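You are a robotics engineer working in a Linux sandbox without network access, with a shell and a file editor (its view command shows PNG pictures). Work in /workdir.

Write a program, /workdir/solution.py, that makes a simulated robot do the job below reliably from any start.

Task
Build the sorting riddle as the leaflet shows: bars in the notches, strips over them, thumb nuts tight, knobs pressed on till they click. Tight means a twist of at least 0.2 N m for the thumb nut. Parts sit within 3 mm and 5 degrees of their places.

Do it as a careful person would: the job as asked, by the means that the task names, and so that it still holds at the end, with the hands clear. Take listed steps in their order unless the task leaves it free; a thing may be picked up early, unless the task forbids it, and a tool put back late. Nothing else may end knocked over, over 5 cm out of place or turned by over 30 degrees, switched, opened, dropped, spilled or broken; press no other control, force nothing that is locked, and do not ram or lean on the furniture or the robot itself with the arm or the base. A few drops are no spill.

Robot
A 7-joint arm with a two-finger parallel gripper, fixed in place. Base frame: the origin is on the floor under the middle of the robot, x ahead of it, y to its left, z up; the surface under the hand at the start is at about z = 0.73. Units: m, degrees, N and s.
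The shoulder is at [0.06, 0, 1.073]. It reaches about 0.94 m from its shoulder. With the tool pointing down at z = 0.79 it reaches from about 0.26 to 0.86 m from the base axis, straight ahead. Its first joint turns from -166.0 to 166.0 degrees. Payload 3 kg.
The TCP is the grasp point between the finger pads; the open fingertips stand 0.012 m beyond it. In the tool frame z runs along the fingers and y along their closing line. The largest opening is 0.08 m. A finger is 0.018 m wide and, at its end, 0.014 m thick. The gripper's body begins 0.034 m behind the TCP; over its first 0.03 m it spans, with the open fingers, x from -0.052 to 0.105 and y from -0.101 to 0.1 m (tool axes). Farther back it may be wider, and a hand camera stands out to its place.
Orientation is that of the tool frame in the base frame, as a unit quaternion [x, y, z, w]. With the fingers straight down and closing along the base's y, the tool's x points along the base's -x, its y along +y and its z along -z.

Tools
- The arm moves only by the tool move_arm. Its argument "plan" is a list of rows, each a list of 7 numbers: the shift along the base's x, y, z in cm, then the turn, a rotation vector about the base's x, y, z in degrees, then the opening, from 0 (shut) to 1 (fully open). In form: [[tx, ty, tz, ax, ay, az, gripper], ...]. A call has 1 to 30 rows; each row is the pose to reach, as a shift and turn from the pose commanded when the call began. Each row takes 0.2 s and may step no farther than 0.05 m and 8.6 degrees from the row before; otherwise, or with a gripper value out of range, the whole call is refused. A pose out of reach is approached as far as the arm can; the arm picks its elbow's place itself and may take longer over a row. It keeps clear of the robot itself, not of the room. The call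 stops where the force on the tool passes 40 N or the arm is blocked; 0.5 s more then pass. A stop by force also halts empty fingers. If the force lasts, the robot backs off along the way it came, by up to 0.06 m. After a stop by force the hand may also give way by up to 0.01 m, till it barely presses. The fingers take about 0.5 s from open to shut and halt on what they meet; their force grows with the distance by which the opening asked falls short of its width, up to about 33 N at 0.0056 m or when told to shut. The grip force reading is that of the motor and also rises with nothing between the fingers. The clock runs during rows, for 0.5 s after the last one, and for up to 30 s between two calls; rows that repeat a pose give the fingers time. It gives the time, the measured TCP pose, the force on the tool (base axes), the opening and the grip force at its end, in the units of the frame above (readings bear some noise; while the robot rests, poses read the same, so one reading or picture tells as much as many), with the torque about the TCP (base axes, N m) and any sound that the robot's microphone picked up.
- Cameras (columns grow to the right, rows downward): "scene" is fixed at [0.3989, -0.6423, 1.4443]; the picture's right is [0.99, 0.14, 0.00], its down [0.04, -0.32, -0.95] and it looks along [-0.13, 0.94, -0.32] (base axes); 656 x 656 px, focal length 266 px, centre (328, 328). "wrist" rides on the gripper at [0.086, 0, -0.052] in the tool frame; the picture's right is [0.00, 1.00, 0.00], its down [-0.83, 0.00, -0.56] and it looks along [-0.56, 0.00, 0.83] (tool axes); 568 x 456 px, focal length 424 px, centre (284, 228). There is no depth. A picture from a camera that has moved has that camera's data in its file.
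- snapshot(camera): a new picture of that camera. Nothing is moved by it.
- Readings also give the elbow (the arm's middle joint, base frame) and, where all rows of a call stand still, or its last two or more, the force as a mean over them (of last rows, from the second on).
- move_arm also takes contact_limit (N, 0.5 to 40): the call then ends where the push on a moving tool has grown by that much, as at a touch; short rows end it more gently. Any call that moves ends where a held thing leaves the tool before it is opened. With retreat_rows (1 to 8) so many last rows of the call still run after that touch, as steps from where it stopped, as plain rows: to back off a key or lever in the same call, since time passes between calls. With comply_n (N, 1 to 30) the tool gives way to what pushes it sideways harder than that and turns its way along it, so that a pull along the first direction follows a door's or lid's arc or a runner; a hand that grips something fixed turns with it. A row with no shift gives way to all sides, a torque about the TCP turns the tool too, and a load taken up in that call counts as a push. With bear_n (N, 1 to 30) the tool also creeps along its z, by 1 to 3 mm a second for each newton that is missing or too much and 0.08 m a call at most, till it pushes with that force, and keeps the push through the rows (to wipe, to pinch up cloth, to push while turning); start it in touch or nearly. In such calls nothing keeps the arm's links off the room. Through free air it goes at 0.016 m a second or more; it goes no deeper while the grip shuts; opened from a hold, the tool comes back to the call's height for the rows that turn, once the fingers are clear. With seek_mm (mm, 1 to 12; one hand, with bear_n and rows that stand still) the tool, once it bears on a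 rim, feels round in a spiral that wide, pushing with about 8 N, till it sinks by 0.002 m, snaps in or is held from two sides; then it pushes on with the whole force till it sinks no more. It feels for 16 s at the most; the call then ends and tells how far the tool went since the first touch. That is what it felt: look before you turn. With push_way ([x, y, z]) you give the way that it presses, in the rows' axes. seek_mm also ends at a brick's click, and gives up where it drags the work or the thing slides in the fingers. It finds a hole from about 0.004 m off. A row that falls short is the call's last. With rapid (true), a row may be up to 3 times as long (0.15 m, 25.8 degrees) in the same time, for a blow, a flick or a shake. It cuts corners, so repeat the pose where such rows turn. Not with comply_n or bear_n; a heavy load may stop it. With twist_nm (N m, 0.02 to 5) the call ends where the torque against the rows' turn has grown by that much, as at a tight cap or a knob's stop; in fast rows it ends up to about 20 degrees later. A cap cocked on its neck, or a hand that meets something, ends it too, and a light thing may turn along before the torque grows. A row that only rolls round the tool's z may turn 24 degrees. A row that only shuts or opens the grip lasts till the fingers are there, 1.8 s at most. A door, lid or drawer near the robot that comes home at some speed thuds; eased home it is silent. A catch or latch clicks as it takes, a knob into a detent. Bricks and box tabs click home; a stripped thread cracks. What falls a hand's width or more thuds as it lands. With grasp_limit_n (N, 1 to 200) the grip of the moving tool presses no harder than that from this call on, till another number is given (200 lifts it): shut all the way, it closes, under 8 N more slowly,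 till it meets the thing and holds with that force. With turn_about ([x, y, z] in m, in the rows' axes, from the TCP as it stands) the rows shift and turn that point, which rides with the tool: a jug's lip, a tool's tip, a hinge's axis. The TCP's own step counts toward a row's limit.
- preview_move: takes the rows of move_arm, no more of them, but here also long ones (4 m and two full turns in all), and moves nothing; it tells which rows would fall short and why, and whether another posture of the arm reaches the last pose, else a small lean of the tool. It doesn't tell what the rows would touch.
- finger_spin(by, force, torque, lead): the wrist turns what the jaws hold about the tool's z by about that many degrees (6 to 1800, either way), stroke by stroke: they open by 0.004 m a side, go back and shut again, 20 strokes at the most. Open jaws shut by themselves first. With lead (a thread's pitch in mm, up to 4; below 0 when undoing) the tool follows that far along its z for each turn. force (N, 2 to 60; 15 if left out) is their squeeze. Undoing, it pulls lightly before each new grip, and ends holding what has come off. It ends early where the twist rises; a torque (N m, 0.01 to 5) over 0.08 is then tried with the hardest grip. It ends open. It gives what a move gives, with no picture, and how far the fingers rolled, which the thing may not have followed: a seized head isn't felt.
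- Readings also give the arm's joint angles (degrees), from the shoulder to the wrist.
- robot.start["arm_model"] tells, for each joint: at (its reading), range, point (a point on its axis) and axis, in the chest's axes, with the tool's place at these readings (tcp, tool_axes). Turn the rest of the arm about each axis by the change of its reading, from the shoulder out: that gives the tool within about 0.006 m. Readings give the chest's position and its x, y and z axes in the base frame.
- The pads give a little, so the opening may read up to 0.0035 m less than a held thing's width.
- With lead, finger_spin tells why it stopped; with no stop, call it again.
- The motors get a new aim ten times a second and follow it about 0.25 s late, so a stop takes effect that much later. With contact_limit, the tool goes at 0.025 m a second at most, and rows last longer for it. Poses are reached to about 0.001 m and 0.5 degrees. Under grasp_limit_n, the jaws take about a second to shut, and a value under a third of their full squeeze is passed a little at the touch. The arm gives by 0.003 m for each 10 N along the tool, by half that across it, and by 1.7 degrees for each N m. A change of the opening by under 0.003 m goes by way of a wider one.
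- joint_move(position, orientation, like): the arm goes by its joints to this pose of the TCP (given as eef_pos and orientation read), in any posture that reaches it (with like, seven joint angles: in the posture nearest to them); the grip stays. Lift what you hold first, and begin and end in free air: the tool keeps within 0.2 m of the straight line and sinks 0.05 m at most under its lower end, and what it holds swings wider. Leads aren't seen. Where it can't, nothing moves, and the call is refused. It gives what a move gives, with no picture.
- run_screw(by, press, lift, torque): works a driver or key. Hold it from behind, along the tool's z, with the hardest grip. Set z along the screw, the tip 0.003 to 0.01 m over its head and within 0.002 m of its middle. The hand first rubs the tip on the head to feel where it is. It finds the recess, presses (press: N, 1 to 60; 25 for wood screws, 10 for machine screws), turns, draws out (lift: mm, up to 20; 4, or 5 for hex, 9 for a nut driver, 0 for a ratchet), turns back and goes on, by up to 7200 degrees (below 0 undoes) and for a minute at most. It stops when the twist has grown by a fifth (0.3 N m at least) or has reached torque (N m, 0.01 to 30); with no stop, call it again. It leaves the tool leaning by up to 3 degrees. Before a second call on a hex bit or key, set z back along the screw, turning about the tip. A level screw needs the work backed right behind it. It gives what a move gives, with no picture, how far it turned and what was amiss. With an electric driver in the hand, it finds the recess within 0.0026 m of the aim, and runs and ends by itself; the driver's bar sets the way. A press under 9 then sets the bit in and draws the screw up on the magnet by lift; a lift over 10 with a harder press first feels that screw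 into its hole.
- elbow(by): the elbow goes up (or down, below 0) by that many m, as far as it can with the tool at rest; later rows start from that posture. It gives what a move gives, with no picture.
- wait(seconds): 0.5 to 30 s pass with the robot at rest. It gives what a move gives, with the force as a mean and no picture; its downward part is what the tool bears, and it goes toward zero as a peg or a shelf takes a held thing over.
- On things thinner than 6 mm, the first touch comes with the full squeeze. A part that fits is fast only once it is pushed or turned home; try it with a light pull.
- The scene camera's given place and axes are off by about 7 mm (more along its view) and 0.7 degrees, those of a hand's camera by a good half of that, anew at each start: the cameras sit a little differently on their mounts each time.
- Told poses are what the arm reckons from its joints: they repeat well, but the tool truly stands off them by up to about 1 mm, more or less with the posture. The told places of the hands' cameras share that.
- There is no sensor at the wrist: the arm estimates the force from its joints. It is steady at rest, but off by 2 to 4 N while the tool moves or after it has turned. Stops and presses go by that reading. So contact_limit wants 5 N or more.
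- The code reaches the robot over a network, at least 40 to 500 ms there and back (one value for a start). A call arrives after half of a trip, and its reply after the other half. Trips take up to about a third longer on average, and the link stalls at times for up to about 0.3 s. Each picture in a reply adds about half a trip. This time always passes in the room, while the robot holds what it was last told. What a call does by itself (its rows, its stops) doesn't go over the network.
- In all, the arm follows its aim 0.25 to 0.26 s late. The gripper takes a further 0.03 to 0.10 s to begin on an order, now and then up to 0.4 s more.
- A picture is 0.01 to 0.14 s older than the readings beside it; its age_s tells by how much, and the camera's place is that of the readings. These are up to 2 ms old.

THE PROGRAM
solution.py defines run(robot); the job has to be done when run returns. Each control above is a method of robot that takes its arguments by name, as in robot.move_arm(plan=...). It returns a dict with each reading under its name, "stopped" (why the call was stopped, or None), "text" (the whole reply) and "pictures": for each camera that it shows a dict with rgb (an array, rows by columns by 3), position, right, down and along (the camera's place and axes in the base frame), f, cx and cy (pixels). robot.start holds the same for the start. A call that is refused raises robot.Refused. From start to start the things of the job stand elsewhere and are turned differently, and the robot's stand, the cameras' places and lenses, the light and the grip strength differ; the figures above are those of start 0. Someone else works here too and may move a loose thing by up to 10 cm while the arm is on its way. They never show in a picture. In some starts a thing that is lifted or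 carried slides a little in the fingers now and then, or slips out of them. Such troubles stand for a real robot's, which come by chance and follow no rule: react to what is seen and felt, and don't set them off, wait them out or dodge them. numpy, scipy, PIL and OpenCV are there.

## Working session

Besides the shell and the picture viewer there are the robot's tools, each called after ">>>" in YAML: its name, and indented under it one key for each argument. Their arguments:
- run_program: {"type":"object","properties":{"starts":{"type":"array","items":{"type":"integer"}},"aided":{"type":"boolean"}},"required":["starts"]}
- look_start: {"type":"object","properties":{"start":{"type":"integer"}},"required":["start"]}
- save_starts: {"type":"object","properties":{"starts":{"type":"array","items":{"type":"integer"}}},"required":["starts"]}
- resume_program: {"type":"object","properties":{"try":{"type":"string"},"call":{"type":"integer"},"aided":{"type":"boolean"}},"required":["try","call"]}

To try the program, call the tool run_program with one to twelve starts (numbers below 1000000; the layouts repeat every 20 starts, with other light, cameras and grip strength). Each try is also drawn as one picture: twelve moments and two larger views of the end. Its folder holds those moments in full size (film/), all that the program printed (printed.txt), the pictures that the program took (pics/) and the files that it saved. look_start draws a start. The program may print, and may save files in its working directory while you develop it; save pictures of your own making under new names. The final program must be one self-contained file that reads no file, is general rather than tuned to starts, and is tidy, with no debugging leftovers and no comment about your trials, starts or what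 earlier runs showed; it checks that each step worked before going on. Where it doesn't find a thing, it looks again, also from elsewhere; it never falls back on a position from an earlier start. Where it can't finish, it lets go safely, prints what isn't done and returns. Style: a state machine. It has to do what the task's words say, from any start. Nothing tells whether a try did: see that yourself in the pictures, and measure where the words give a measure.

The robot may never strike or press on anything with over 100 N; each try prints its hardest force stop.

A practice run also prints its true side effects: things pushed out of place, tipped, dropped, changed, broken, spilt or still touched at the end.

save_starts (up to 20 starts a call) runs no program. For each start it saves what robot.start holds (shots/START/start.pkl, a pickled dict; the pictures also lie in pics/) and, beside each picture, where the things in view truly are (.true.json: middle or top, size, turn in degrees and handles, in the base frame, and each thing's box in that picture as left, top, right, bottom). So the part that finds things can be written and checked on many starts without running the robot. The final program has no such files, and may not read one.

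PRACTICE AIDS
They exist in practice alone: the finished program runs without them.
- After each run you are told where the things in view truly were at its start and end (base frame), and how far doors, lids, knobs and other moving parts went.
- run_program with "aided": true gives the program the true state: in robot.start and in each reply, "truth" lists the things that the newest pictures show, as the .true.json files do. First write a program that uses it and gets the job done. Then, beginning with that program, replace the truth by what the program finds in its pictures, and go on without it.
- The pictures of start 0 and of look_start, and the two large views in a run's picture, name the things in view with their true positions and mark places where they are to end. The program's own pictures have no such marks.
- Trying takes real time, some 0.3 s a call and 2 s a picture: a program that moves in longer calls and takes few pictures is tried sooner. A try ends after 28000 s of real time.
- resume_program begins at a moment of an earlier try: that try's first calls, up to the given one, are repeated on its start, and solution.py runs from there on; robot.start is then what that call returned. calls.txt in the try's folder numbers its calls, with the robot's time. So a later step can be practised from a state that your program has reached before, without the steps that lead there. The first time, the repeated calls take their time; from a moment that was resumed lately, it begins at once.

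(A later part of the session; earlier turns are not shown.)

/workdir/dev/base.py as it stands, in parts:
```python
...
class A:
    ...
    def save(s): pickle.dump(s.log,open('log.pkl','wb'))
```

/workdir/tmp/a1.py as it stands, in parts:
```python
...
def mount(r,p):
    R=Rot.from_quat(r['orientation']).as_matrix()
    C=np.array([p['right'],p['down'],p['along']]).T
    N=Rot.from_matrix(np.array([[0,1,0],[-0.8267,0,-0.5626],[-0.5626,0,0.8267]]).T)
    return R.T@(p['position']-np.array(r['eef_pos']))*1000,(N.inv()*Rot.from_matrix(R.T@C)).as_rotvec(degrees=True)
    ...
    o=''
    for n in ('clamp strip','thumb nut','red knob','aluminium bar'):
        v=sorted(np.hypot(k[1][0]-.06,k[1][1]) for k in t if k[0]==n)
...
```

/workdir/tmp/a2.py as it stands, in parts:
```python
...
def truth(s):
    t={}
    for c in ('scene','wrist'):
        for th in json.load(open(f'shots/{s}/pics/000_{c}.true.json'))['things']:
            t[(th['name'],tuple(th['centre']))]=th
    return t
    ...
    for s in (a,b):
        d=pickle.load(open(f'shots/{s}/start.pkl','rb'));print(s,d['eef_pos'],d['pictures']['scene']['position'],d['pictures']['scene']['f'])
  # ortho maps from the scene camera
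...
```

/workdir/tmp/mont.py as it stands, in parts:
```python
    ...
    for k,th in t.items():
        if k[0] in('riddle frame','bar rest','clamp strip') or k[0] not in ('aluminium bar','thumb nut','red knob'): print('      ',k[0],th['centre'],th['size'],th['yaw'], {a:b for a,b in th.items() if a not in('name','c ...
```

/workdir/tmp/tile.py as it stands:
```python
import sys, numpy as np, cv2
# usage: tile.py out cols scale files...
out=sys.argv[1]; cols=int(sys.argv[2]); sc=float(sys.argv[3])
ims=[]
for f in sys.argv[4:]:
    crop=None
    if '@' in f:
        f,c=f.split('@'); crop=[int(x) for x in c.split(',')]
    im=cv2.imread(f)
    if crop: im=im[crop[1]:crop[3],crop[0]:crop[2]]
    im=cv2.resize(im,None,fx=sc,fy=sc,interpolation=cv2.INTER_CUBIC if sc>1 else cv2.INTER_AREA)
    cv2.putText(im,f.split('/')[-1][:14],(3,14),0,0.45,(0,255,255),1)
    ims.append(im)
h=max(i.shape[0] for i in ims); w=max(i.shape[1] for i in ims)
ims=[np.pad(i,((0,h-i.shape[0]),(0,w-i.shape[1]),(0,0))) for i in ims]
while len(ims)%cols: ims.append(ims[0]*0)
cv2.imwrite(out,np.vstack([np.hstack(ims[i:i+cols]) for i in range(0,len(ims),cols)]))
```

View /workdir/tmp/a.png

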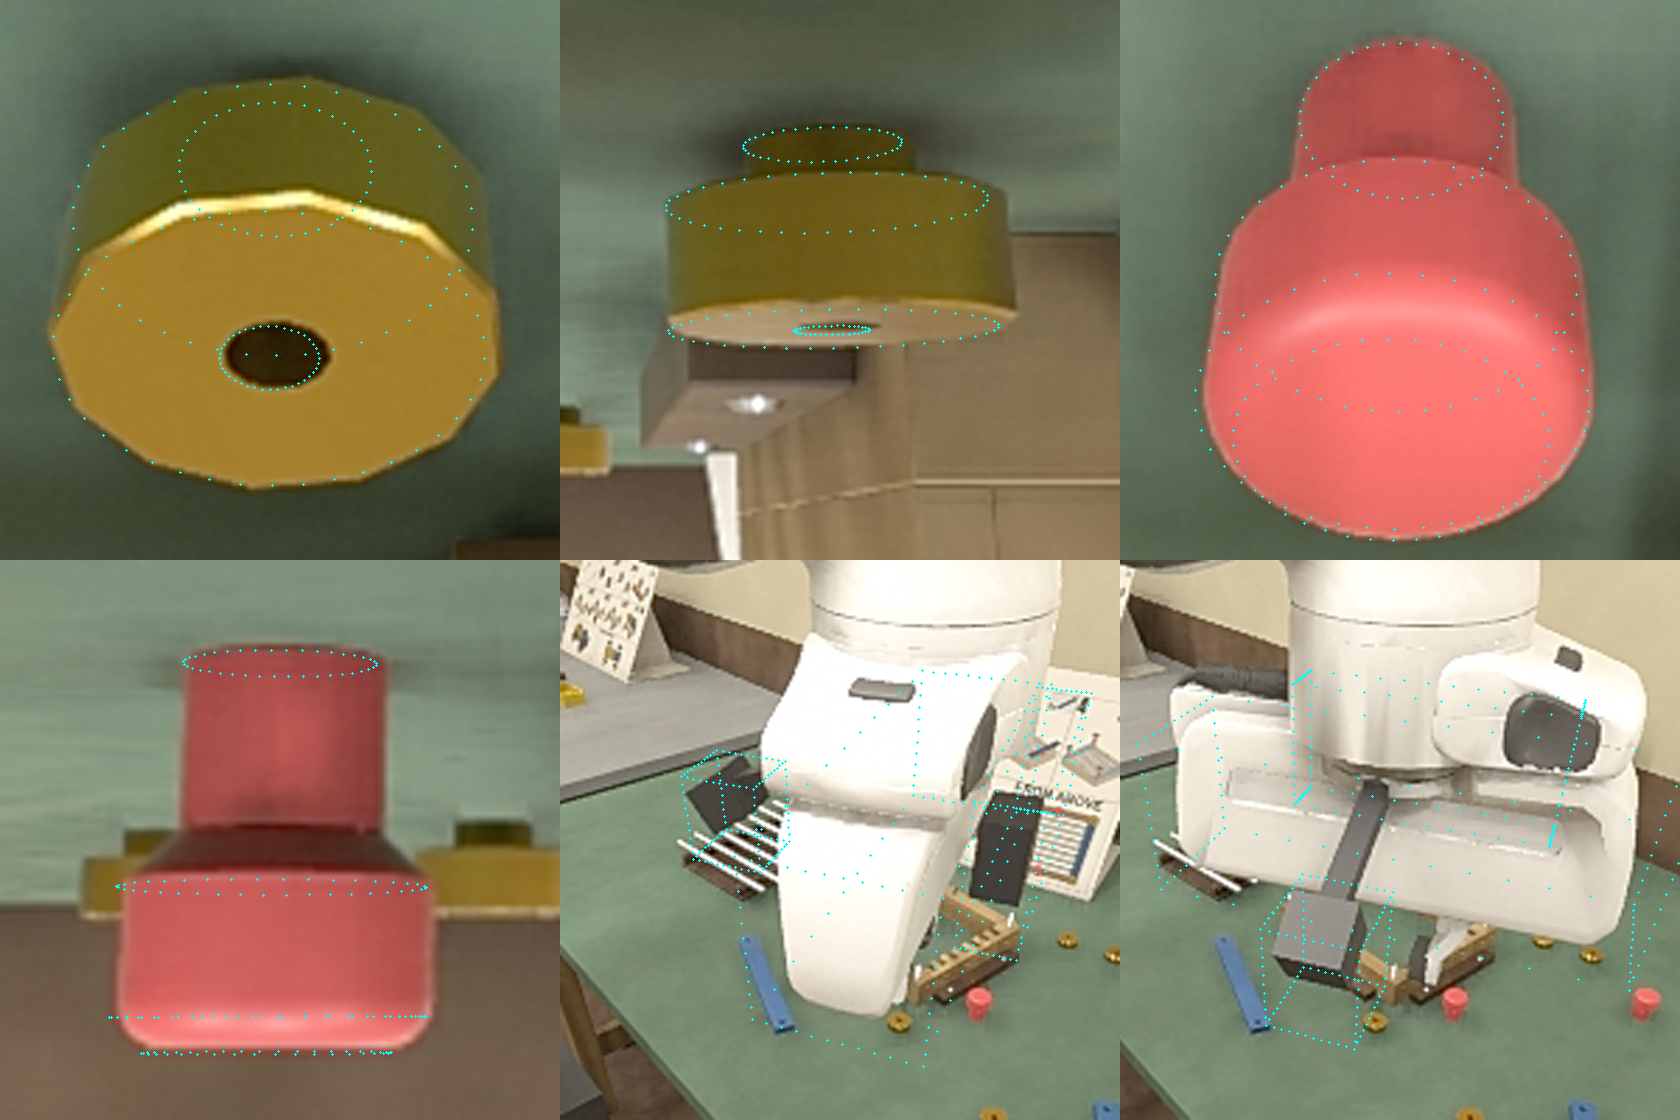

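```bash
cd /workdir; cat > tmp/a5.py <<'E'
import pickle, numpy as np, json, cv2, sys
sys.path.insert(0,'tmp')
from a2 import truth
np.set_printoptions(precision=2,suppress=True,linewidth=170)
acc={}
for s in list(range(20))+[22,27,31]:
    d=pickle.load(open(f'shots/{s}/start.pkl','rb'));t=truth(s);o=f'{s:2d}'
    for cam in('wrist','scene'):
        p=d['pictures'][cam];im=cv2.GaussianBlur(p['rgb'].astype(np.float32),(0,0),.8)+2
        g=(im[...,1]>im[...,0]*1.05)&(im[...,1]>im[...,2]*1.05)&(im[...,1]>30)
        tab=np.median(im[g],0);o+=f' {cam} {tab} {g.mean():.2f} rg/bg {np.log(tab[[0,2]]/tab[1])}'
        L=np.log(im/tab);ab=np.stack([L[...,0]-L[...,1],L[...,2]-L[...,1],L[...,1]],-1)
        acc.setdefault((cam,'table'),[]).append(ab[cv2.erode(g.astype(np.uint8),np.ones((7,7)))>0][::50])
        def at(P):
            q=np.array(P)-p['position'];z=q@p['along'];u=q@p['right']/z*p['f']+p['cx'];v=q@p['down']/z*p['f']+p['cy']
            if 6<u<im.shape[1]-6 and 6<v<(350 if cam=='wrist' else 650):return u,v,z
        for (n,c),th in t.items():
            r=at([c[0],c[1],th['foot_top_z'][1] if n!='riddle frame' else .765])
            if r is None or cam=='scene':continue
            u,v,z=r;w=int(424*.02/z);sub=ab[max(0,int(v)-w):int(v)+w,max(0,int(u)-w):int(u)+w]
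            if n=='riddle frame':
                w=int(424*.13/z);sub=ab[max(0,int(v)-w):min(350,int(v)+w),max(0,int(u)-w):int(u)+w]
            m=cv2.erode((np.hypot(sub[...,0],sub[...,1])>.2).astype(np.uint8),np.ones((3,3)))>0
            acc.setdefault((cam,n),[]).append(sub[m][::3])
    print(o)
from PIL import Image
img=np.full((700,1400,3),255,np.uint8)
col={'table':(0,160,0),'thumb nut':(255,180,0),'red knob':(255,0,0),'clamp strip':(0,0,255),'riddle frame':(130,70,20),'aluminium bar':(0,200,200),'bar rest':(0,0,0)}
for (cam,n),v in sorted(acc.items(),key=lambda k:-len(np.vstack(k[1]))):
    v=np.vstack(v);print(cam,n,np.percentile(v,[2,50,98],axis=0).T.ravel())
    if cam=='wrist':
        for a,b,l in v[np.random.permutation(len(v))[:5000]]:
            cv2.circle(img,(int(200+a*250),int(250-b*200)),1,col[n],-1);cv2.circle(img,(int(900+a*250),int(350-l*200)),1,col[n],-1)
for x in np.arange(-.5,1.8,.25):
    for o in(200,900):cv2.line(img,(int(o+x*250),0),(int(o+x*250),700),(150,150,150));cv2.putText(img,str(x),(int(o+x*250),690),0,.4,(0,0,0))
for y in np.arange(-2,1.6,.25):
    cv2.line(img,(60,int(250-y*200)),(660,int(250-y*200)),(150,150,150));cv2.putText(img,str(y),(10,int(250-y*200)),0,.4,(0,0,0));cv2.line(img,(760,int(350-y*200)),(1400,int(350-y*200)),(150,150,150));cv2.putText(img,str(y),(710,int(350-y*200)),0,.4,(0,0,0))
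Image.fromarray(img).save('tmp/a.png')
E
python3 tmp/a5.py
```

```text
 0 wrist [ 83.1  101.42  77.63] 0.55 rg/bg [-0.2  -0.27] scene [ 86.86 105.71  80.9 ] 0.13 rg/bg [-0.2  -0.27]
 1 wrist [ 83.79 105.17  82.9 ] 0.48 rg/bg [-0.23 -0.24] scene [ 92.5  113.73  84.56] 0.16 rg/bg [-0.21 -0.3 ]
 2 wrist [ 82.51 103.04  79.31] 0.63 rg/bg [-0.22 -0.26] scene [ 83.88 104.89  79.66] 0.14 rg/bg [-0.22 -0.28]
 3 wrist [ 90.09 125.58 107.11] 0.60 rg/bg [-0.33 -0.16] scene [ 80.24 106.91  87.7 ] 0.33 rg/bg [-0.29 -0.2 ]
 4 wrist [ 83.07 103.52  84.01] 0.62 rg/bg [-0.22 -0.21] scene [ 98.07 116.99  92.28] 0.31 rg/bg [-0.18 -0.24]
 5 wrist [101.85 116.78  85.84] 0.65 rg/bg [-0.14 -0.31] scene [73.92 88.28 67.08] 0.05 rg/bg [-0.18 -0.27]
 6 wrist [ 88.63 115.49  90.69] 0.60 rg/bg [-0.26 -0.24] scene [ 86.1  107.59  82.73] 0.39 rg/bg [-0.22 -0.26]
 7 wrist [ 88.29 109.16  85.35] 0.77 rg/bg [-0.21 -0.25] scene [ 90.36 109.06  82.74] 0.06 rg/bg [-0.19 -0.28]
 8 wrist [ 85.08 101.7   77.24] 0.59 rg/bg [-0.18 -0.28] scene [100.46 117.43  89.04] 0.36 rg/bg [-0.16 -0.28]
 9 wrist [ 82.26 108.64  88.72] 0.80 rg/bg [-0.28 -0.2 ] scene [ 90.26 109.86  86.09] 0.10 rg/bg [-0.2  -0.24]
10 wrist [67.   80.   58.22] 0.79 rg/bg [-0.18 -0.32] scene [ 88.09 100.88  73.47] 0.31 rg/bg [-0.14 -0.32]
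11 wrist [ 87.61 108.92  87.11] 0.59 rg/bg [-0.22 -0.22] scene [ 84.66 104.58  82.98] 0.29 rg/bg [-0.21 -0.23]
12 wrist [83.7  99.45 75.76] 0.61 rg/bg [-0.17 -0.27] scene [82.58 98.69 71.64] 0.09 rg/bg [-0.18 -0.32]
13 wrist [ 83.87 102.29  78.92] 0.81 rg/bg [-0.2  -0.26] scene [ 88.89 106.33  82.48] 0.33 rg/bg [-0.18 -0.25]
14 wrist [ 89.6  112.48  88.65] 0.65 rg/bg [-0.23 -0.24] scene [ 96.81 120.88  94.82] 0.38 rg/bg [-0.22 -0.24]
15 wrist [ 78.03 104.04  86.59] 0.80 rg/bg [-0.29 -0.18] scene [ 84.74 111.29  91.6 ] 0.36 rg/bg [-0.27 -0.19]
16 wrist [ 81.97 102.93  80.09] 0.63 rg/bg [-0.23 -0.25] scene [84.46 96.64 70.16] 0.08 rg/bg [-0.13 -0.32]
17 wrist [76.22 94.21 70.09] 0.71 rg/bg [-0.21 -0.3 ] scene [ 84.7 106.7  81.6] 0.33 rg/bg [-0.23 -0.27]
18 wrist [69.43 91.   77.25] 0.74 rg/bg [-0.27 -0.16] scene [ 84.97 105.46  84.92] 0.20 rg/bg [-0.22 -0.22]
19 wrist [ 81.86 101.33  78.15] 0.72 rg/bg [-0.21 -0.26] scene [ 86.21 108.42  83.91] 0.30 rg/bg [-0.23 -0.26]
22 wrist [ 79.97 100.67  84.43] 0.67 rg/bg [-0.23 -0.18] scene [77.34 93.44 74.55] 0.20 rg/bg [-0.19 -0.23]
27 wrist [ 87.31 117.73  92.97] 0.73 rg/bg [-0.3  -0.24] scene [ 85.1  102.4   75.65] 0.16 rg/bg [-0.19 -0.3 ]
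31 wrist [ 82.18 100.4   78.76] 0.61 rg/bg [-0.2  -0.24] scene [ 83.59 101.42  79.27] 0.12 rg/bg [-0.19 -0.25]
wrist table [-0.04 -0.    0.04 -0.03  0.    0.03 -0.34  0.01  0.23]
wrist aluminium bar [ 0.22  0.47  0.54 -0.12 -0.01  0.22 -1.11 -0.65  0.85]
scene table [-0.03  0.    0.04 -0.04  0.    0.03 -0.24  0.01  0.2 ]
wrist riddle frame [ 0.35  0.49  0.58 -0.4  -0.23  0.01 -1.01 -0.26  0.41]
wrist clamp strip [-0.32 -0.22  0.23  0.12  0.64  0.68 -0.97 -0.04  0.1 ]
wrist bar rest [ 0.22  0.49  0.55 -0.14 -0.03  0.22 -1.2  -0.72  0.82]
wrist thumb nut [ 0.22  0.52  0.66 -1.68 -0.99 -0.37 -1.08 -0.11  0.53]
wrist red knob [ 0.5   1.26  1.41 -0.08  0.16  0.21 -0.98 -0.35 -0.05]
```

View /workdir/tmp/a.png

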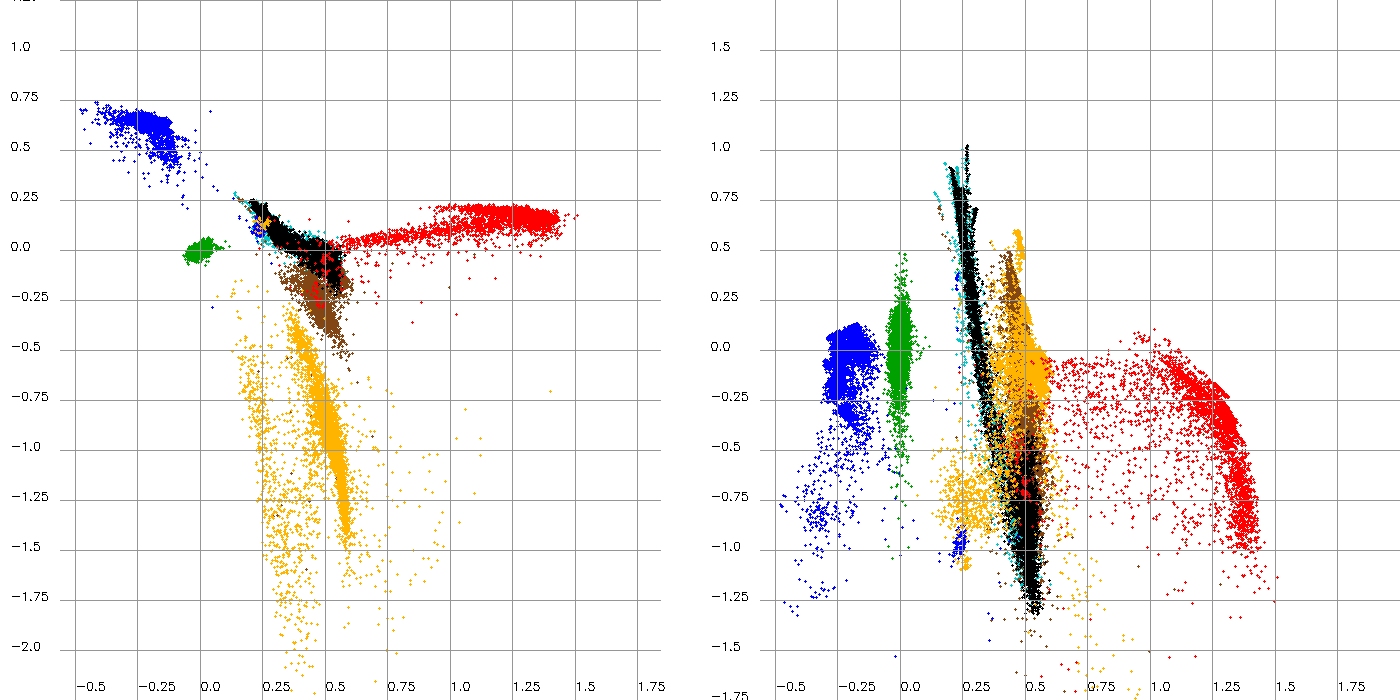

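```bash
cd /workdir; mkdir -p src; cat > src/10_head.py <<'E'
"""Builds the sorting riddle: bars, clamp strips, thumb nuts, knobs.

The hand camera is calibrated against the riddle frame. Every part is then found
by colour, measured by fitting its outline, gripped in a way that is in reach and
clear of its neighbours, measured again in the fingers, fitted and checked.

Poses are 4 x 4 matrices; lengths are in m and angles in degrees.
"""
import itertools

import cv2
import numpy as np
from scipy.optimize import least_squares
from scipy.spatial.transform import Rotation

MM = 0.001
TABLE_Z = 0.73

# The riddle, in the frame's axes: origin on the table, x along the bars.
FRAME_TOP = 35 * MM
NOTCH_FLOOR = 25 * MM
STUD_TOP = 55 * MM
PEG_TOP = 47 * MM
NOTCH_YS = np.arange(-3, 4) * 20 * MM
STUD_X, STUD_Y = 100 * MM, 85 * MM
BAR_RADIUS, BAR_HALF = 5 * MM, 103 * MM
STRIP_HALF = np.array([95, 12, 5]) * MM
NUT_HEIGHT, NUT_PITCH = 15 * MM, 1.0
KNOB_HEIGHT = 34 * MM

# The hand.
MAX_GAP = 0.08
FINGER_TIP = 12 * MM


E
cat > src/20_geometry.py <<'E'
# ---------------------------------------------------------------- geometry

def pose(position=(0, 0, 0), rotation=np.eye(3)):
    matrix = np.eye(4)
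    matrix[:3, :3], matrix[:3, 3] = rotation, position
    return matrix


def shift(x=0.0, y=0.0, z=0.0):
    return pose((x, y, z))


def turn(x=0.0, y=0.0, z=0.0):
    """The turn by a rotation vector."""
    return pose(rotation=Rotation.from_rotvec([x, y, z], degrees=True).as_matrix())


def inverse(matrix):
    rotation = matrix[:3, :3].T
    return pose(-rotation @ matrix[:3, 3], rotation)


def apply(matrix, points):
    return np.asarray(points) @ matrix[:3, :3].T + matrix[:3, 3]


def rotation_vector(matrix):
    return Rotation.from_matrix(matrix[:3, :3]).as_rotvec(degrees=True)


def difference(start, end):
    """The shift and the turn, in the base's axes, from one pose to another."""
    return end[:3, 3] - start[:3, 3], rotation_vector(end @ inverse(start))


def displaced(start, offset, rotation=(0, 0, 0)):
    """A pose shifted and turned on the spot, in the base's axes."""
    return pose(start[:3, 3] + offset, turn(*rotation)[:3, :3] @ start[:3, :3])


def raised(start, height):
    return shift(z=height) @ start


def heading(vector):
    return np.degrees(np.arctan2(vector[1], vector[0]))


def unit(vectors):
    return vectors / np.linalg.norm(vectors, axis=-1, keepdims=True)


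def distance(a, b):
    """The distance between two poses."""
    return np.linalg.norm(a[:3, 3] - b[:3, 3])


def boxes(*corners):
    """Boxes as an array of lowest and highest corners, from opposite corners in mm."""
    return np.sort(np.array(corners, float), axis=1) * MM


def hidden(points, eye, solid, margin):
    """Which points lie behind one of the boxes, grown by the margin, seen from the eye."""
    ray = (eye - points)[:, None] + 1e-12
    a = (solid[:, 0] - margin - points[:, None]) / ray
    b = (solid[:, 1] + margin - points[:, None]) / ray
    enter, leave = np.minimum(a, b).max(2), np.maximum(a, b).min(2)
    return ((enter < leave) & (leave > 0) & (enter < 1)).any(1)


DOWN = turn(y=180)


E
cat > src/30_arm.py <<'E'
# ---------------------------------------------------------------- the arm

class Trouble(Exception):
    """A step went wrong in a way that calls for a fresh look."""


class Arm:
    """Moves the tool to poses, and keeps track of the pose last commanded."""

    ROWS_PER_CALL = 20
    ROW_TURN = 8.0
    SPIN_MIDDLE = 45.0

    def __init__(self, robot):
        self.robot = robot
        self.shoulder = np.add(robot.start["chest position"], robot.start["arm_model"]["point"][0])
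        self.read(robot.start)
        self.aim = self.tcp
        self.opening = min(self.gap / MAX_GAP, 1.0)

    def read(self, reply):
        self.reply = reply
        self.tcp = pose(reply["eef_pos"], Rotation.from_quat(reply["orientation"]).as_matrix())
        self.gap = reply["finger_gap"]
        self.force = np.array(reply.get("mean force", reply["ft_force"]))

    def row(self, target):
        offset, rotation = difference(self.aim, target)
        return [float(value) for value in (*offset * 100, *rotation, self.opening)]

    def follow(self, path, **options):
        """Runs through poses a row apart. Returns why it stopped early, or None."""
        for first in range(0, len(path), self.ROWS_PER_CALL):
            part = path[first:first + self.ROWS_PER_CALL]
            self.read(self.robot.move_arm(plan=[self.row(step) for step in part], **options))
            if self.reply["stopped"]:
                self.aim = self.tcp
                return self.reply["stopped"]
            self.aim = part[-1]
        return None

    def line(self, start, end, step):
        offset, rotation = difference(start, end)
        count = int(max(np.linalg.norm(offset) / step, np.linalg.norm(rotation) / self.ROW_TURN)) + 1
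        return [displaced(start, offset * k / count, rotation * k / count) for k in range(1, count + 1)]

    def move(self, target, step=0.03, **options):
        return self.follow(self.line(self.aim, target, step), **options)

    def grip(self, gap, **options):
        self.opening = gap / MAX_GAP
        return self.follow([self.aim], **options)

    def rest(self, seconds=0.5):
        self.read(self.robot.wait(seconds=seconds))

    def settle(self, target, tolerance=0.25 * MM):
        """Goes to a pose and trims the aim till the tool reads as being there."""
        self.move(target)
        for _ in range(4):
            offset, rotation = difference(self.tcp, target)
            if np.linalg.norm(offset[:2]) < tolerance and np.linalg.norm(rotation) < 0.2:
                break
            self.move(displaced(self.aim, 0.7 * offset, 0.7 * rotation))

    def polar(self, tool):
        """A pose as azimuth, radius and height round the shoulder, lean (two values) and spin."""
        reach = tool[:3, 3] - self.shoulder
        azimuth = heading(reach)
        local = turn(z=-azimuth) @ tool @ DOWN
        axis = np.cross([0, 0, 1], local[:3, 2])
        lean = axis / max(np.linalg.norm(axis), 1e-9) * np.degrees(np.arccos(np.clip(local[2, 2], -1, 1)))
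        spin = heading((turn(*-lean) @ local)[:3, 0])
        spin = (spin - self.SPIN_MIDDLE + 180) % 360 + self.SPIN_MIDDLE - 180
        return np.array([azimuth, np.hypot(*reach[:2]), tool[2, 3], lean[0], lean[1], spin])

    def from_polar(self, azimuth, radius, height, lean_x=0.0, lean_y=0.0, spin=0.0):
        return (shift(*self.shoulder[:2]) @ turn(z=azimuth) @ shift(radius, 0, height)
                @ turn(lean_x, lean_y) @ turn(z=spin) @ DOWN)

    def arc(self, start, end, step=0.035):
        """A path round the shoulder on which the wrist stays within its range."""
        a, b = self.polar(start), self.polar(end)
        corners = [self.from_polar(*(a + (b - a) * share)) for share in np.linspace(0, 1, 9)]
        steps = [difference(p, q) for p, q in zip(corners, corners[1:])]
        rows = 8 * max(max(np.linalg.norm(o) / step, np.linalg.norm(r) / self.ROW_TURN) for o, r in steps)
        return [self.from_polar(*(a + (b - a) * share)) for share in np.linspace(0, 1, int(rows) + 2)[1:]]


E
cat > src/40_camera.py <<'E'
# ---------------------------------------------------------------- pictures

NOMINAL_MOUNT = shift(0.086, 0, -0.0515) @ turn(y=-34.24) @ turn(z=90)


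def finger_boxes(gap):
    """The fingers in the tool's axes; they grow thicker towards the palm."""
    inner = gap / 2 / MM
    return boxes(*[((-width, side * inner, front), (width, side * (inner + thickness), back))
                   for side in (1, -1)
                   for width, thickness, front, back in ((9, 15, 12, -6), (10, 21, -6, -16), (11, 27, -16, -34))])


class View:
    """A picture, with the pose of what carries its camera and the camera's place on that."""

    def __init__(self, picture, carrier, mount=np.eye(4), gap=None):
        self.rgb = picture["rgb"].astype(np.float32)
        self.focal = picture["f"]
        self.centre = np.array([picture["cx"], picture["cy"]]) - 0.5
        self.carrier, self.mount, self.gap = carrier, mount, gap

    @property
    def pose(self):
        return self.carrier @ self.mount

    def pixels(self, points):
        """Projects points that are given in the camera's axes."""
        return points[..., :2] / np.maximum(points[..., 2:], 1e-3) * self.focal + self.centre

    def project(self, points):
        return self.pixels(apply(inverse(self.pose), points))

    def on_level(self, pixels, height):
        """Where the rays through pixels meet a level plane."""
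        flat = (np.asarray(pixels, float) - self.centre) / self.focal
        rays = np.concatenate([flat, np.ones_like(flat[..., :1])], -1) @ self.pose[:3, :3].T
        eye = self.pose[:3, 3]
        return eye + rays * ((height - eye[2]) / np.minimum(rays[..., 2:], -1e-3))

    def shows(self, points, border=4, margin=1.5 * MM):
        """Which points, in the camera's axes, are in the picture and not behind a finger."""
        pixels = self.pixels(points)
        size = np.array(self.rgb.shape[1::-1])
        seen = (points[:, 2] > 0.02) & (pixels > border).all(1) & (pixels < size - 1 - border).all(1)
        if self.gap is not None:
            seen &= ~hidden(apply(self.mount, points), self.mount[:3, 3], finger_boxes(self.gap), margin)
        return seen

    def trace(self, pixels, normals, reach):
        """The strongest step of colour along each normal: its offset, and whether there is one."""
        offsets = np.arange(-reach - 1, reach + 1.25, 0.5)
        along = normals[:, ::-1] * [1, -1]
        profile = 0
        for slide in (-1.5, -0.5, 0.5, 1.5):
            grid = (pixels + along * slide)[:, None] + normals[:, None] * offsets[:, None]
            profile = profile + cv2.remap(self.rgb, grid.astype(np.float32), None, cv2.INTER_CUBIC,
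                                          borderMode=cv2.BORDER_REPLICATE) / 4
        steps = np.linalg.norm(profile[:, 2:] - profile[:, :-2], axis=2)
        offsets = offsets[1:-1]
        left, middle, right = steps[:, :-2], steps[:, 1:-1], steps[:, 2:]
        peaks = np.where((middle >= left) & (middle >= right), middle, 0)
        best = (peaks * (1 - 0.5 * (offsets[1:-1] / reach) ** 2)).argmax(1)
        left, middle, right, peaks = (v[np.arange(len(best)), best] for v in (left, middle, right, peaks))
        between = 0.5 * (left - right) / np.minimum(left - 2 * middle + right, -1e-6)
        return offsets[1:-1][best] + 0.5 * np.clip(between, -1, 1), peaks > 7


def fit(views, outline, place, spread, reaches, covers=()):
    """Fits a thing's outline to the edges in pictures.

    outline(eye) gives edge points and their directions in the thing's axes. place(x, view)
    gives the thing's pose in the camera's axes for the unknowns x, which start at 0 and are
    expected within spread. covers are (pose, boxes) that may hide edges. Returns x and the
    share of the outline that lies on an edge.
    """
    x, share = np.zeros(len(spread)), 0.0
    for reach in reaches:
        matches, expected = [], 0
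        for view in views:
            placed = place(x, view)
            points, directions = outline(inverse(placed)[:3, 3])
            seen = view.shows(apply(placed, points), margin=(0.5 + 0.3 * reach) * MM)
            for where, solid in covers:
                local = inverse(where) @ view.pose
                seen &= ~hidden(apply(local @ placed, points), local[:3, 3], solid, 0.7 * MM)
            if not seen.any():
                continue
            points, directions = points[seen], directions[seen]
            pixels = view.pixels(apply(placed, points))
            along = view.pixels(apply(placed, points + directions * 0.1 * MM)) - pixels
            normals = unit(along[:, ::-1] * [1, -1] + 1e-9)
            offsets, found = view.trace(pixels, normals, reach)
            edges = pixels + normals * offsets[:, None]
            matches.append((view, points[found], edges[found], normals[found]))
            expected += len(points)
        if sum(len(points) for _, points, _, _ in matches) < 12:
            return x * spread, 0.0
        scale = max(reach / 6, 0.4)

        def misses(x):
            return np.concatenate([((view.pixels(apply(place(x * spread, view), points)) - edges) * normals).sum(1)
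                                   for view, points, edges, normals in matches])

        def costs(x):
            miss = misses(x) / scale
            return np.concatenate([np.sign(miss) * np.sqrt(np.log1p(miss ** 2)), x])

        x = least_squares(costs, x / spread, method="lm", max_nfev=40 * len(x)).x
        share = (np.abs(misses(x)) < 1.2).sum() / expected
        x = x * spread
    return x, share


E
cat > src/50_shapes.py <<'E'
# ---------------------------------------------------------------- shapes

def edges(*segments):
    """Points and directions along straight edges, each given as start, end (mm) and count."""
    points = [np.linspace(start, end, count) for start, end, count in segments]
    directions = [np.tile(unit(np.subtract(end, start)), (count, 1)) for start, end, count in segments]
    return np.vstack(points) * MM, np.vstack(directions)


def joined(*outlines):
    return tuple(np.vstack(part) for part in zip(*outlines))


def ring(radius, z, x=0.0, count=40):
    """Points and directions of a level circle, given in mm."""
    angles = (np.arange(count) + 0.5) * 2 * np.pi / count
    cos, sin, zero = np.cos(angles), np.sin(angles), np.zeros(count)
    return np.c_[x + radius * cos, radius * sin, zero + z] * MM, np.c_[-sin, cos, zero]


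def near_side(outline, eye, sign=1):
    """The half of a ring that faces the eye (or, with sign -1, faces away)."""
    points, directions = outline
    outward = np.cross(directions, [0, 0, 1])
    keep = sign * (outward * unit((eye - points) * [1, 1, 0])).sum(1) > 0.15
    return points[keep], directions[keep]


def flanks(radius, low, high, eye, count=6):
    """The two lines along which an upright cylinder's side is seen to end."""
    spread = np.degrees(np.arccos(min(radius * MM / np.hypot(*eye[:2]), 1)))
    feet = [apply(turn(z=heading(eye) + side * spread), [radius, 0, 0]) for side in (1, -1)]
    return edges(*[(foot + [0, 0, low], foot + [0, 0, high], count) for foot in feet])


def unhidden(outline, eye, solid):
    points, directions = outline
    keep = ~hidden(points, eye, solid, -0.4 * MM)
    return points[keep], directions[keep]


SIGNS = list(itertools.product((1, -1), repeat=2))

FRAME_SOLID = boxes(*[box for s in (1, -1) for box in (
    ((-112, s * 75, 0), (112, s * 95, 35)),
    ((s * 88, -95, 0), (s * 112, 95, 25)),
    ((s * 104, -95, 0), (s * 112, 95, 35)),
    ((s * 88, 65.3, 0), (s * 112, 95, 35)),
    ((s * 88, -65.3, 0), (s * 112, -95, 35)),
    *[((s * 88, y - 4.7, 0), (s * 112, y + 4.7, 32.5)) for y in range(-50, 51, 20)],
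    *[((s * 88, y - 2.1, 0), (s * 112, y + 2.1, 35)) for y in range(-50, 51, 20)],
    ((-85, s * 95, 0), (85, s * 115, 14)),
    ((s * 112, -72, 0), (s * 132, 72, 14)),
    ((-3, s * 82, 35), (3, s * 88, 47)),
    ((s * 97, 82, 35), (s * 103, 88, 55)),
    ((s * 97, -82, 35), (s * 103, -88, 55)))])

FRAME_RIM = edges(*[edge for s in (1, -1) for edge in (
    ((-110, s * 95, 35), (110, s * 95, 35), 56),
    ((s * 112, -93, 35), (s * 112, 93, 35), 48),
    ((-86, s * 75, 35), (86, s * 75, 35), 40),
    ((-84, s * 75, 0), (84, s * 75, 0), 20),
    ((s * 88, -71, 0), (s * 88, 71, 0), 20))])

FRAME_DETAIL = edges(*[edge for s, t in SIGNS for edge in (
    ((s * 112, t * 95, 3), (s * 112, t * 95, 32), 8),
    *[((s * 104, y + t, 35), (s * 104, y + 3 * t, 35), 1) for y in range(-60, 61, 20)],
    *[((s * 88, y + t, 25), (s * 88, y + 3 * t, 25), 1) for y in range(-60, 61, 20)],
    *[((s * 91, y + t * 7.9, 35), (s * 101, y + t * 7.9, 35), 3) for y in range(-60, 61, 20)],
    *[((s * 91, y + t * 5.3, 32.5), (s * 101, y + t * 5.3, 32.5), 3) for y in range(-60, 61, 20)])])


def frame_rim(eye):
    return unhidden(FRAME_RIM, eye, FRAME_SOLID)


def frame_outline(eye):
    return unhidden(joined(FRAME_RIM, FRAME_DETAIL), eye, FRAME_SOLID)


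E
cat > dev/dbg.py <<'E'
import pickle, time
np.set_printoptions(precision=4,suppress=True,linewidth=170)
LOG=[]
class Dev:
    def __init__(s,robot,mount=None,frame=None):
        s.arm=Arm(robot); s.robot=robot; s.mount=NOMINAL_MOUNT if mount is None else mount; s.frame=frame
    def look(s,tag=''):
        s.arm.rest(); q=s.robot.snapshot(camera='wrist'); p=q['pictures']['wrist']
        LOG.append(dict(tag=tag,pic=p,tcp=s.arm.tcp,gap=s.arm.gap,mount=s.mount,frame=s.frame,truth=q.get('truth')))
        return View(p,s.arm.tcp,s.mount,s.arm.gap)
    def travel(s,T,h=0.83):
        a=s.arm; up=raised(a.aim,max(0,h-a.aim[2,3])); ov=raised(T,max(0,h-T[2,3]))
        r=a.follow(a.line(a.aim,up,.03)+a.arc(up,ov)+a.line(ov,T,.03))
        if r: print('travel stopped',r)
    def say(s,tag):
        r=s.arm.reply
        print(tag,(s.arm.tcp[:3,3]*1000).round(1),'F',r['ft_force'],r['wrist_torque'],'gap',r['finger_gap'],r['grip_force'],r['stopped'],[l for l in r['text'].split('\n') if l.split(':')[0] not in('clock','eef_pos','orientation','ft_force','wrist_torque','finger_gap','grip_force','joint angles','elbow','chest position','chest axes','mean force') and not l.startswith('stopped') and not l.startswith('joints allow')])
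    def save(s): pickle.dump(LOG,open('log.pkl','wb'))
E
cat > dev/e3.py <<'E'
def run(robot):
    d=Dev(robot); a=d.arm
    F=shift(.618,-.12,.73)@turn(z=-90); d.frame=F
    views=[]
    for yaw,pitch in((0,10),(90,10),(-80,10),(170,10)):
        R=turn(z=yaw)@turn(y=pitch)@DOWN
        T=shift(.618,-.12,.765)@R@NOMINAL_MOUNT; T[:3,3]=[.618,-.12,.765]
        d.travel(T@shift(0,.02,-.24)@inverse(NOMINAL_MOUNT)); views.append(d.look('cal'))
    for outline,reaches in((frame_rim,(16,10,6)),(frame_outline,(3,2))):
        M=d.mount; t=time.time()
        x,sh=fit(views,outline,lambda x,v:inverse(v.carrier@M@shift(*x[:3])@turn(*x[3:6]))@F@shift(*x[6:9])@turn(z=x[9]),np.array([.003]*3+[.4]*3+[.01,.01,.001,1]),reaches)
        d.mount=M@shift(*x[:3])@turn(*x[3:6]); F=F@shift(*x[6:9])@turn(z=x[9]); print(x,sh,time.time()-t)
        for v in views: v.mount=d.mount
    print(repr(d.mount),repr(F)); d.frame=F
    for k in range(7):
        B=shift(.602,.185,.753)@turn(z=96)@shift(0,(3-k)*.034,0)
        G=shift(-.031,0,.008)@DOWN
        G=shift(.031,0,.008)@DOWN
        d.travel(B@G@shift(z=-.04)); a.grip(.022); d.look('bar hover')
        a.move(B@G,contact_limit=8); a.grip(0); d.say('closed'); d.look('bar closed')
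        S=F@shift(0,NOTCH_YS[k],.03)@turn(z=180)
        d.travel(raised(S@G,.025)); d.say('over'); d.look('bar over')
        a.settle(raised(S@G,.012)); a.move(raised(S@G,.004),step=.002,contact_limit=5); d.say('down'); d.look('bar down')
        a.grip(.018); d.say('open'); a.move(raised(a.aim,.03)); d.look('bar done')
    d.save()
E
cat > dev/b.sh <<'E'
#!/bin/bash
cd /workdir; cat src/[1-5]*.py dev/dbg.py $1 > solution.py; python3 -c "import solution"
E
chmod +x dev/b.sh; dev/b.sh dev/e3.py
```

```text
(no output)
```

>>> run_program:
  starts: [1]

```text
start 1: the program ran to its end; ended at 196 s after 171 calls; force stops 0; side effects: none; picture: runs/008_start1/film.png
truly, at the start (base frame, m): aluminium bar middle [0.501, 0.175, 0.753], turned 0.0 degrees; aluminium bar middle [0.534, 0.178, 0.753], turned 0.0 degrees; aluminium bar middle [0.568, 0.182, 0.753], turned 0.0 degrees; aluminium bar middle [0.602, 0.185, 0.753], turned 0.0 degrees; aluminium bar middle [0.636, 0.189, 0.753], turned 0.0 degrees; aluminium bar middle [0.67, 0.192, 0.753], turned 0.0 degrees; aluminium bar middle [0.704, 0.196, 0.753], turned 0.0 degrees; clamp strip middle [0.405, -0.078, 0.735], turned 69.0 degrees; clamp strip middle [0.489, -0.528, 0.735], turned 38.0 degrees; thumb nut middle [0.768, -0.271, 0.737], turned 20.0 degrees; thumb nut middle [0.789, -0.331, 0.737], turned 106.0 degrees; thumb nut middle [0.479, -0.246, 0.737], turned 22.0 degrees; thumb nut middle [0.453, -0.412, 0.737], turned 3.0 degrees; red knob middle [0.742, -0.431, 0.747], turned -162.0 degrees; red knob middle [0.567, -0.289, 0.747], turned -118.0 degrees; riddle frame middle [0.618, -0.12, 0.757], turned -90.0 degrees
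truly, at the end (base frame, m): aluminium bar middle [0.559, -0.119, 0.761], turned 0.0 degrees; aluminium bar middle [0.579, -0.119, 0.761], turned 0.0 degrees; aluminium bar middle [0.599, -0.119, 0.76], turned 0.0 degrees; aluminium bar middle [0.619, -0.12, 0.76], turned 0.0 degrees; aluminium bar middle [0.639, -0.12, 0.76], turned 0.0 degrees; aluminium bar middle [0.659, -0.12, 0.76], turned 84.0 degrees; aluminium bar middle [0.679, -0.121, 0.76], turned 88.0 degrees; clamp strip middle [0.405, -0.078, 0.735], turned 69.0 degrees; clamp strip middle [0.489, -0.528, 0.735], turned 38.0 degrees; thumb nut middle [0.768, -0.271, 0.737], turned 20.0 degrees; thumb nut middle [0.789, -0.331, 0.737], turned 106.0 degrees; thumb nut middle [0.479, -0.246, 0.737], turned 22.0 degrees; thumb nut middle [0.453, -0.412, 0.737], turned 3.0 degrees; red knob middle [0.742, -0.431, 0.747], turned -162.0 degrees; red knob middle [0.567, -0.289, 0.747], turned -118.0 degrees; riddle frame middle [0.619, -0.12, 0.757], turned -90.0 degrees
sed [564.8 211.7 761.1] F [-0.4, -1.2, 1.4] [0.07, 0.04, -0.03] gap 0.0087 26.0 None []
over [598.  -88.6 794.4] F [-0.7, -0.5, -0.2] [-0.07, 0.09, -0.01] gap 0.0087 26.2 None []
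down [598.7 -88.7 776.2] F [1.2, -0.8, -0.1] [0.1, 0.18, -0.12] gap 0.0087 26.1 stopped in row 5: the force on the tool changed by as much as was asked; the commanded pose now lies on the row's line, as far along as the tool got []
open [597.9 -88.4 777.3] F [0.1, -0.9, 2.1] [0.23, 0.11, -0.13] gap 0.0179 0.1 None []
closed [597.9 216.  760.9] F [-1.1, -0.5, -0.4] [-0.03, -0.17, -0.05] gap 0.0087 26.5 None []
over [617.3 -89.5 794.2] F [-1.3, -0.2, 0.6] [-0.06, -0.05, 0.23] gap 0.0087 26.3 None []
down [618.2 -88.6 776.4] F [-0.4, 0.5, 0.1] [-0.03, 0.08, 0.18] gap 0.0087 26.0 stopped in row 4: the force on the tool changed by as much as was asked; the commanded pose now lies on the row's line, as far along as the tool got []
open [617.6 -88.7 777.2] F [0.2, 1.2, 2.2] [-0.02, 0.14, 0.23] gap 0.0175 0.0 None []
closed [631.5 219.3 761.6] F [0.0, -0.6, 1.6] [0.01, -0.07, 0.07] gap 0.0087 25.7 None []
over [637.7 -88.9 793.6] F [-1.2, -0.3, -0.4] [0.05, -0.15, -0.11] gap 0.0087 26.2 None []
down [637.6 -88.7 776.8] F [0.1, -0.5, 0.5] [0.2, -0.01, -0.07] gap 0.0087 25.7 stopped in row 4: the force on the tool changed by as much as was asked; the commanded pose now lies on the row's line, as far along as the tool got []
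open [637.7 -88.8 777.5] F [1.4, -1.4, 1.6] [0.31, 0.26, -0.17] gap 0.0175 0.1 None []
closed [666.4 222.9 760.8] F [-1.9, -1.3, 0.0] [0.25, -0.35, 0.0] gap 0.0087 26.3 None []
over [658.2 -89.  794.1] F [-1.4, -0.3, -0.2] [0.06, -0.26, -0.16] gap 0.0087 25.7 None []
down [658.8 -89.2 776.1] F [1.8, -0.7, -0.4] [0.04, 0.13, -0.22] gap 0.0087 26.0 stopped in row 5: the force on the tool changed by as much as was asked; the commanded pose now lies on the row's line, as far along as the tool got []
open [657.9 -89.1 777.3] F [2.0, 0.3, 1.6] [0.08, 0.22, -0.16] gap 0.0175 0.0 None []
closed [699.5 226.6 760.6] F [0.7, 0.4, -1.0] [-0.1, 0.1, 0.04] gap 0.0087 25.8 None []
over [677.  -89.1 794. ] F [-0.7, -0.4, -0.7] [-0.04, -0.05, 0.0] gap 0.0087 26.3 None []
down [677.6 -89.3 778. ] F [-0.3, 0.5, 0.0] [0.06, -0.04, -0.07] gap 0.0087 26.0 stopped in row 4: the force on the tool changed by as much as was asked; the commanded pose now lies on the row's line, as far along as the tool got []
open [677.5 -89.3 778. ] F [-0.6, 0.5, -0.4] [-0.03, -0.2, -0.01] gap 0.0179 0.1 None []
```

```bash
cd /workdir; R=$(ls -d runs/*|tail -1); head -28 $R/printed.txt | cut -c1-220
```

```text
[ 0.0034 -0.0001  0.0009  0.0528  0.2947  0.0979 -0.0003 -0.0003  0.0004 -0.2242] 0.9765886287625418 0.1711881160736084
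[ 0.0002  0.     -0.0005 -0.0282 -0.0614  0.1181 -0.      0.0001  0.0005 -0.1322] 0.9719244512506381 0.15887451171875
array([[-0.0008, -0.8269, -0.5623,  0.0858],
       [ 1.    , -0.0038,  0.0041,  0.0036],
       [-0.0055, -0.5623,  0.8269, -0.0511],
       [ 0.    ,  0.    ,  0.    ,  1.    ]]) array([[-0.0062,  1.    ,  0.    ,  0.6178],
       [-1.    , -0.0062,  0.    , -0.1196],
       [ 0.    ,  0.    ,  1.    ,  0.7309],
       [ 0.    ,  0.    ,  0.    ,  1.    ]])
closed [497.1 204.9 760.8] F [-2.2, -0.1, 0.4] [-0.17, -0.29, 0.13] gap 0.0087 26.0 None []
over [557.4 -88.2 793.6] F [-0.7, 0.1, 0.5] [-0.01, -0.07, 0.13] gap 0.0087 26.3 None []
down [557.8 -88.  778.1] F [0.8, 0.7, 0.3] [-0.03, 0.1, 0.06] gap 0.0087 25.9 stopped in row 3: the force on the tool changed by as much as was asked; the commanded pose now lies on the row's line, as far along as the to
open [557.7 -88.  778.2] F [0.1, 0.5, 0.1] [-0.05, 0.03, 0.08] gap 0.0175 0.0 None []
closed [531.3 208.7 760.6] F [1.4, -1.0, 0.1] [-0.09, 0.05, 0.18] gap 0.0087 26.3 None []
over [578.3 -88.8 793.9] F [0.1, -0.8, -0.1] [-0.08, -0.04, 0.17] gap 0.0087 26.1 None []
down [578.2 -88.4 776.5] F [0.0, 0.8, 0.2] [-0.07, 0.09, 0.06] gap 0.0087 25.9 stopped in row 4: the force on the tool changed by as much as was asked; the commanded pose now lies on the row's line, as far along as the t
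open [578.4 -88.1 777.5] F [-0.7, 0.1, 2.6] [-0.02, -0.12, -0.07] gap 0.0175 0.0 None []
closed [564.8 211.7 761.1] F [-0.4, -1.2, 1.4] [0.07, 0.04, -0.03] gap 0.0087 26.0 None []
over [598.  -88.6 794.4] F [-0.7, -0.5, -0.2] [-0.07, 0.09, -0.01] gap 0.0087 26.2 None []
down [598.7 -88.7 776.2] F [1.2, -0.8, -0.1] [0.1, 0.18, -0.12] gap 0.0087 26.1 stopped in row 5: the force on the tool changed by as much as was asked; the commanded pose now lies on the row's line, as far along as the 
open [597.9 -88.4 777.3] F [0.1, -0.9, 2.1] [0.23, 0.11, -0.13] gap 0.0179 0.1 None []
closed [597.9 216.  760.9] F [-1.1, -0.5, -0.4] [-0.03, -0.17, -0.05] gap 0.0087 26.5 None []
over [617.3 -89.5 794.2] F [-1.3, -0.2, 0.6] [-0.06, -0.05, 0.23] gap 0.0087 26.3 None []
down [618.2 -88.6 776.4] F [-0.4, 0.5, 0.1] [-0.03, 0.08, 0.18] gap 0.0087 26.0 stopped in row 4: the force on the tool changed by as much as was asked; the commanded pose now lies on the row's line, as far along as the 
open [617.6 -88.7 777.2] F [0.2, 1.2, 2.2] [-0.02, 0.14, 0.23] gap 0.0175 0.0 None []
closed [631.5 219.3 761.6] F [0.0, -0.6, 1.6] [0.01, -0.07, 0.07] gap 0.0087 25.7 None []
over [637.7 -88.9 793.6] F [-1.2, -0.3, -0.4] [0.05, -0.15, -0.11] gap 0.0087 26.2 None []
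down [637.6 -88.7 776.8] F [0.1, -0.5, 0.5] [0.2, -0.01, -0.07] gap 0.0087 25.7 stopped in row 4: the force on the tool changed by as much as was asked; the commanded pose now lies on the row's line, as far along as the 
```

```bash
cd /workdir/runs/008_start1/pics; W=($(ls *wrist.png)); python3 /workdir/tmp/tile.py /workdir/tmp/a.png 3 1 ${W[15]} ${W[16]} ${W[17]} ${W[18]} ${W[19]} ${W[39]}; tail -2 ../calls.txt
cd /workdir; cat > dev/e4.py <<'E'
def run(robot):
    M=NOMINAL_MOUNT@shift(.0033,-.00095,.0012)@turn(-.07,.33,-.17)
    F=shift(.618,-.12,.7305)@turn(z=-90)
    d=Dev(robot,M,F); a=d.arm
    def refit(tag,covers=()):
        v=d.look(tag); F=d.frame
        x,sh=fit([v],frame_outline,lambda x,v:inverse(v.pose)@F@shift(*x[:3])@turn(z=x[3]),np.array([.001,.001,.0005,.3]),(4,2,2),covers)
        print(tag,'frame',x*[1000,1000,1000,1],sh); return F@shift(*x[:3])@turn(z=x[3])
    for (x,y,yaw),side in(((.405,-.078,69+180),-1),((.489,-.528,38),1)):
        B=shift(x,y,.735)@turn(z=yaw)
        G=shift(-.02,0,.009)@DOWN
        a.opening=.6; d.travel(B@G@shift(z=-.05)); d.look('strip hover')
        a.move(B@G,contact_limit=8); a.grip(0); d.say('closed'); d.look('strip closed')
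        seat=shift(side*STUD_X,0,.04)@turn(z=90)
        d.travel(raised(F@seat@G,.025),.84); d.say('over'); F2=refit('strip over')
        S=F2@seat@G
        a.settle(raised(S,.022)); d.look('strip aimed'); a.move(raised(S,-.002),step=.003,contact_limit=6); d.say('down'); d.look('strip down')
        a.grip(.04); d.say('open'); a.move(raised(a.aim,.04)); d.look('strip done')
    d.save()
E
dev/b.sh dev/e4.py
```

```text
170 195.6 s wait
171 195.7 s snapshot
```

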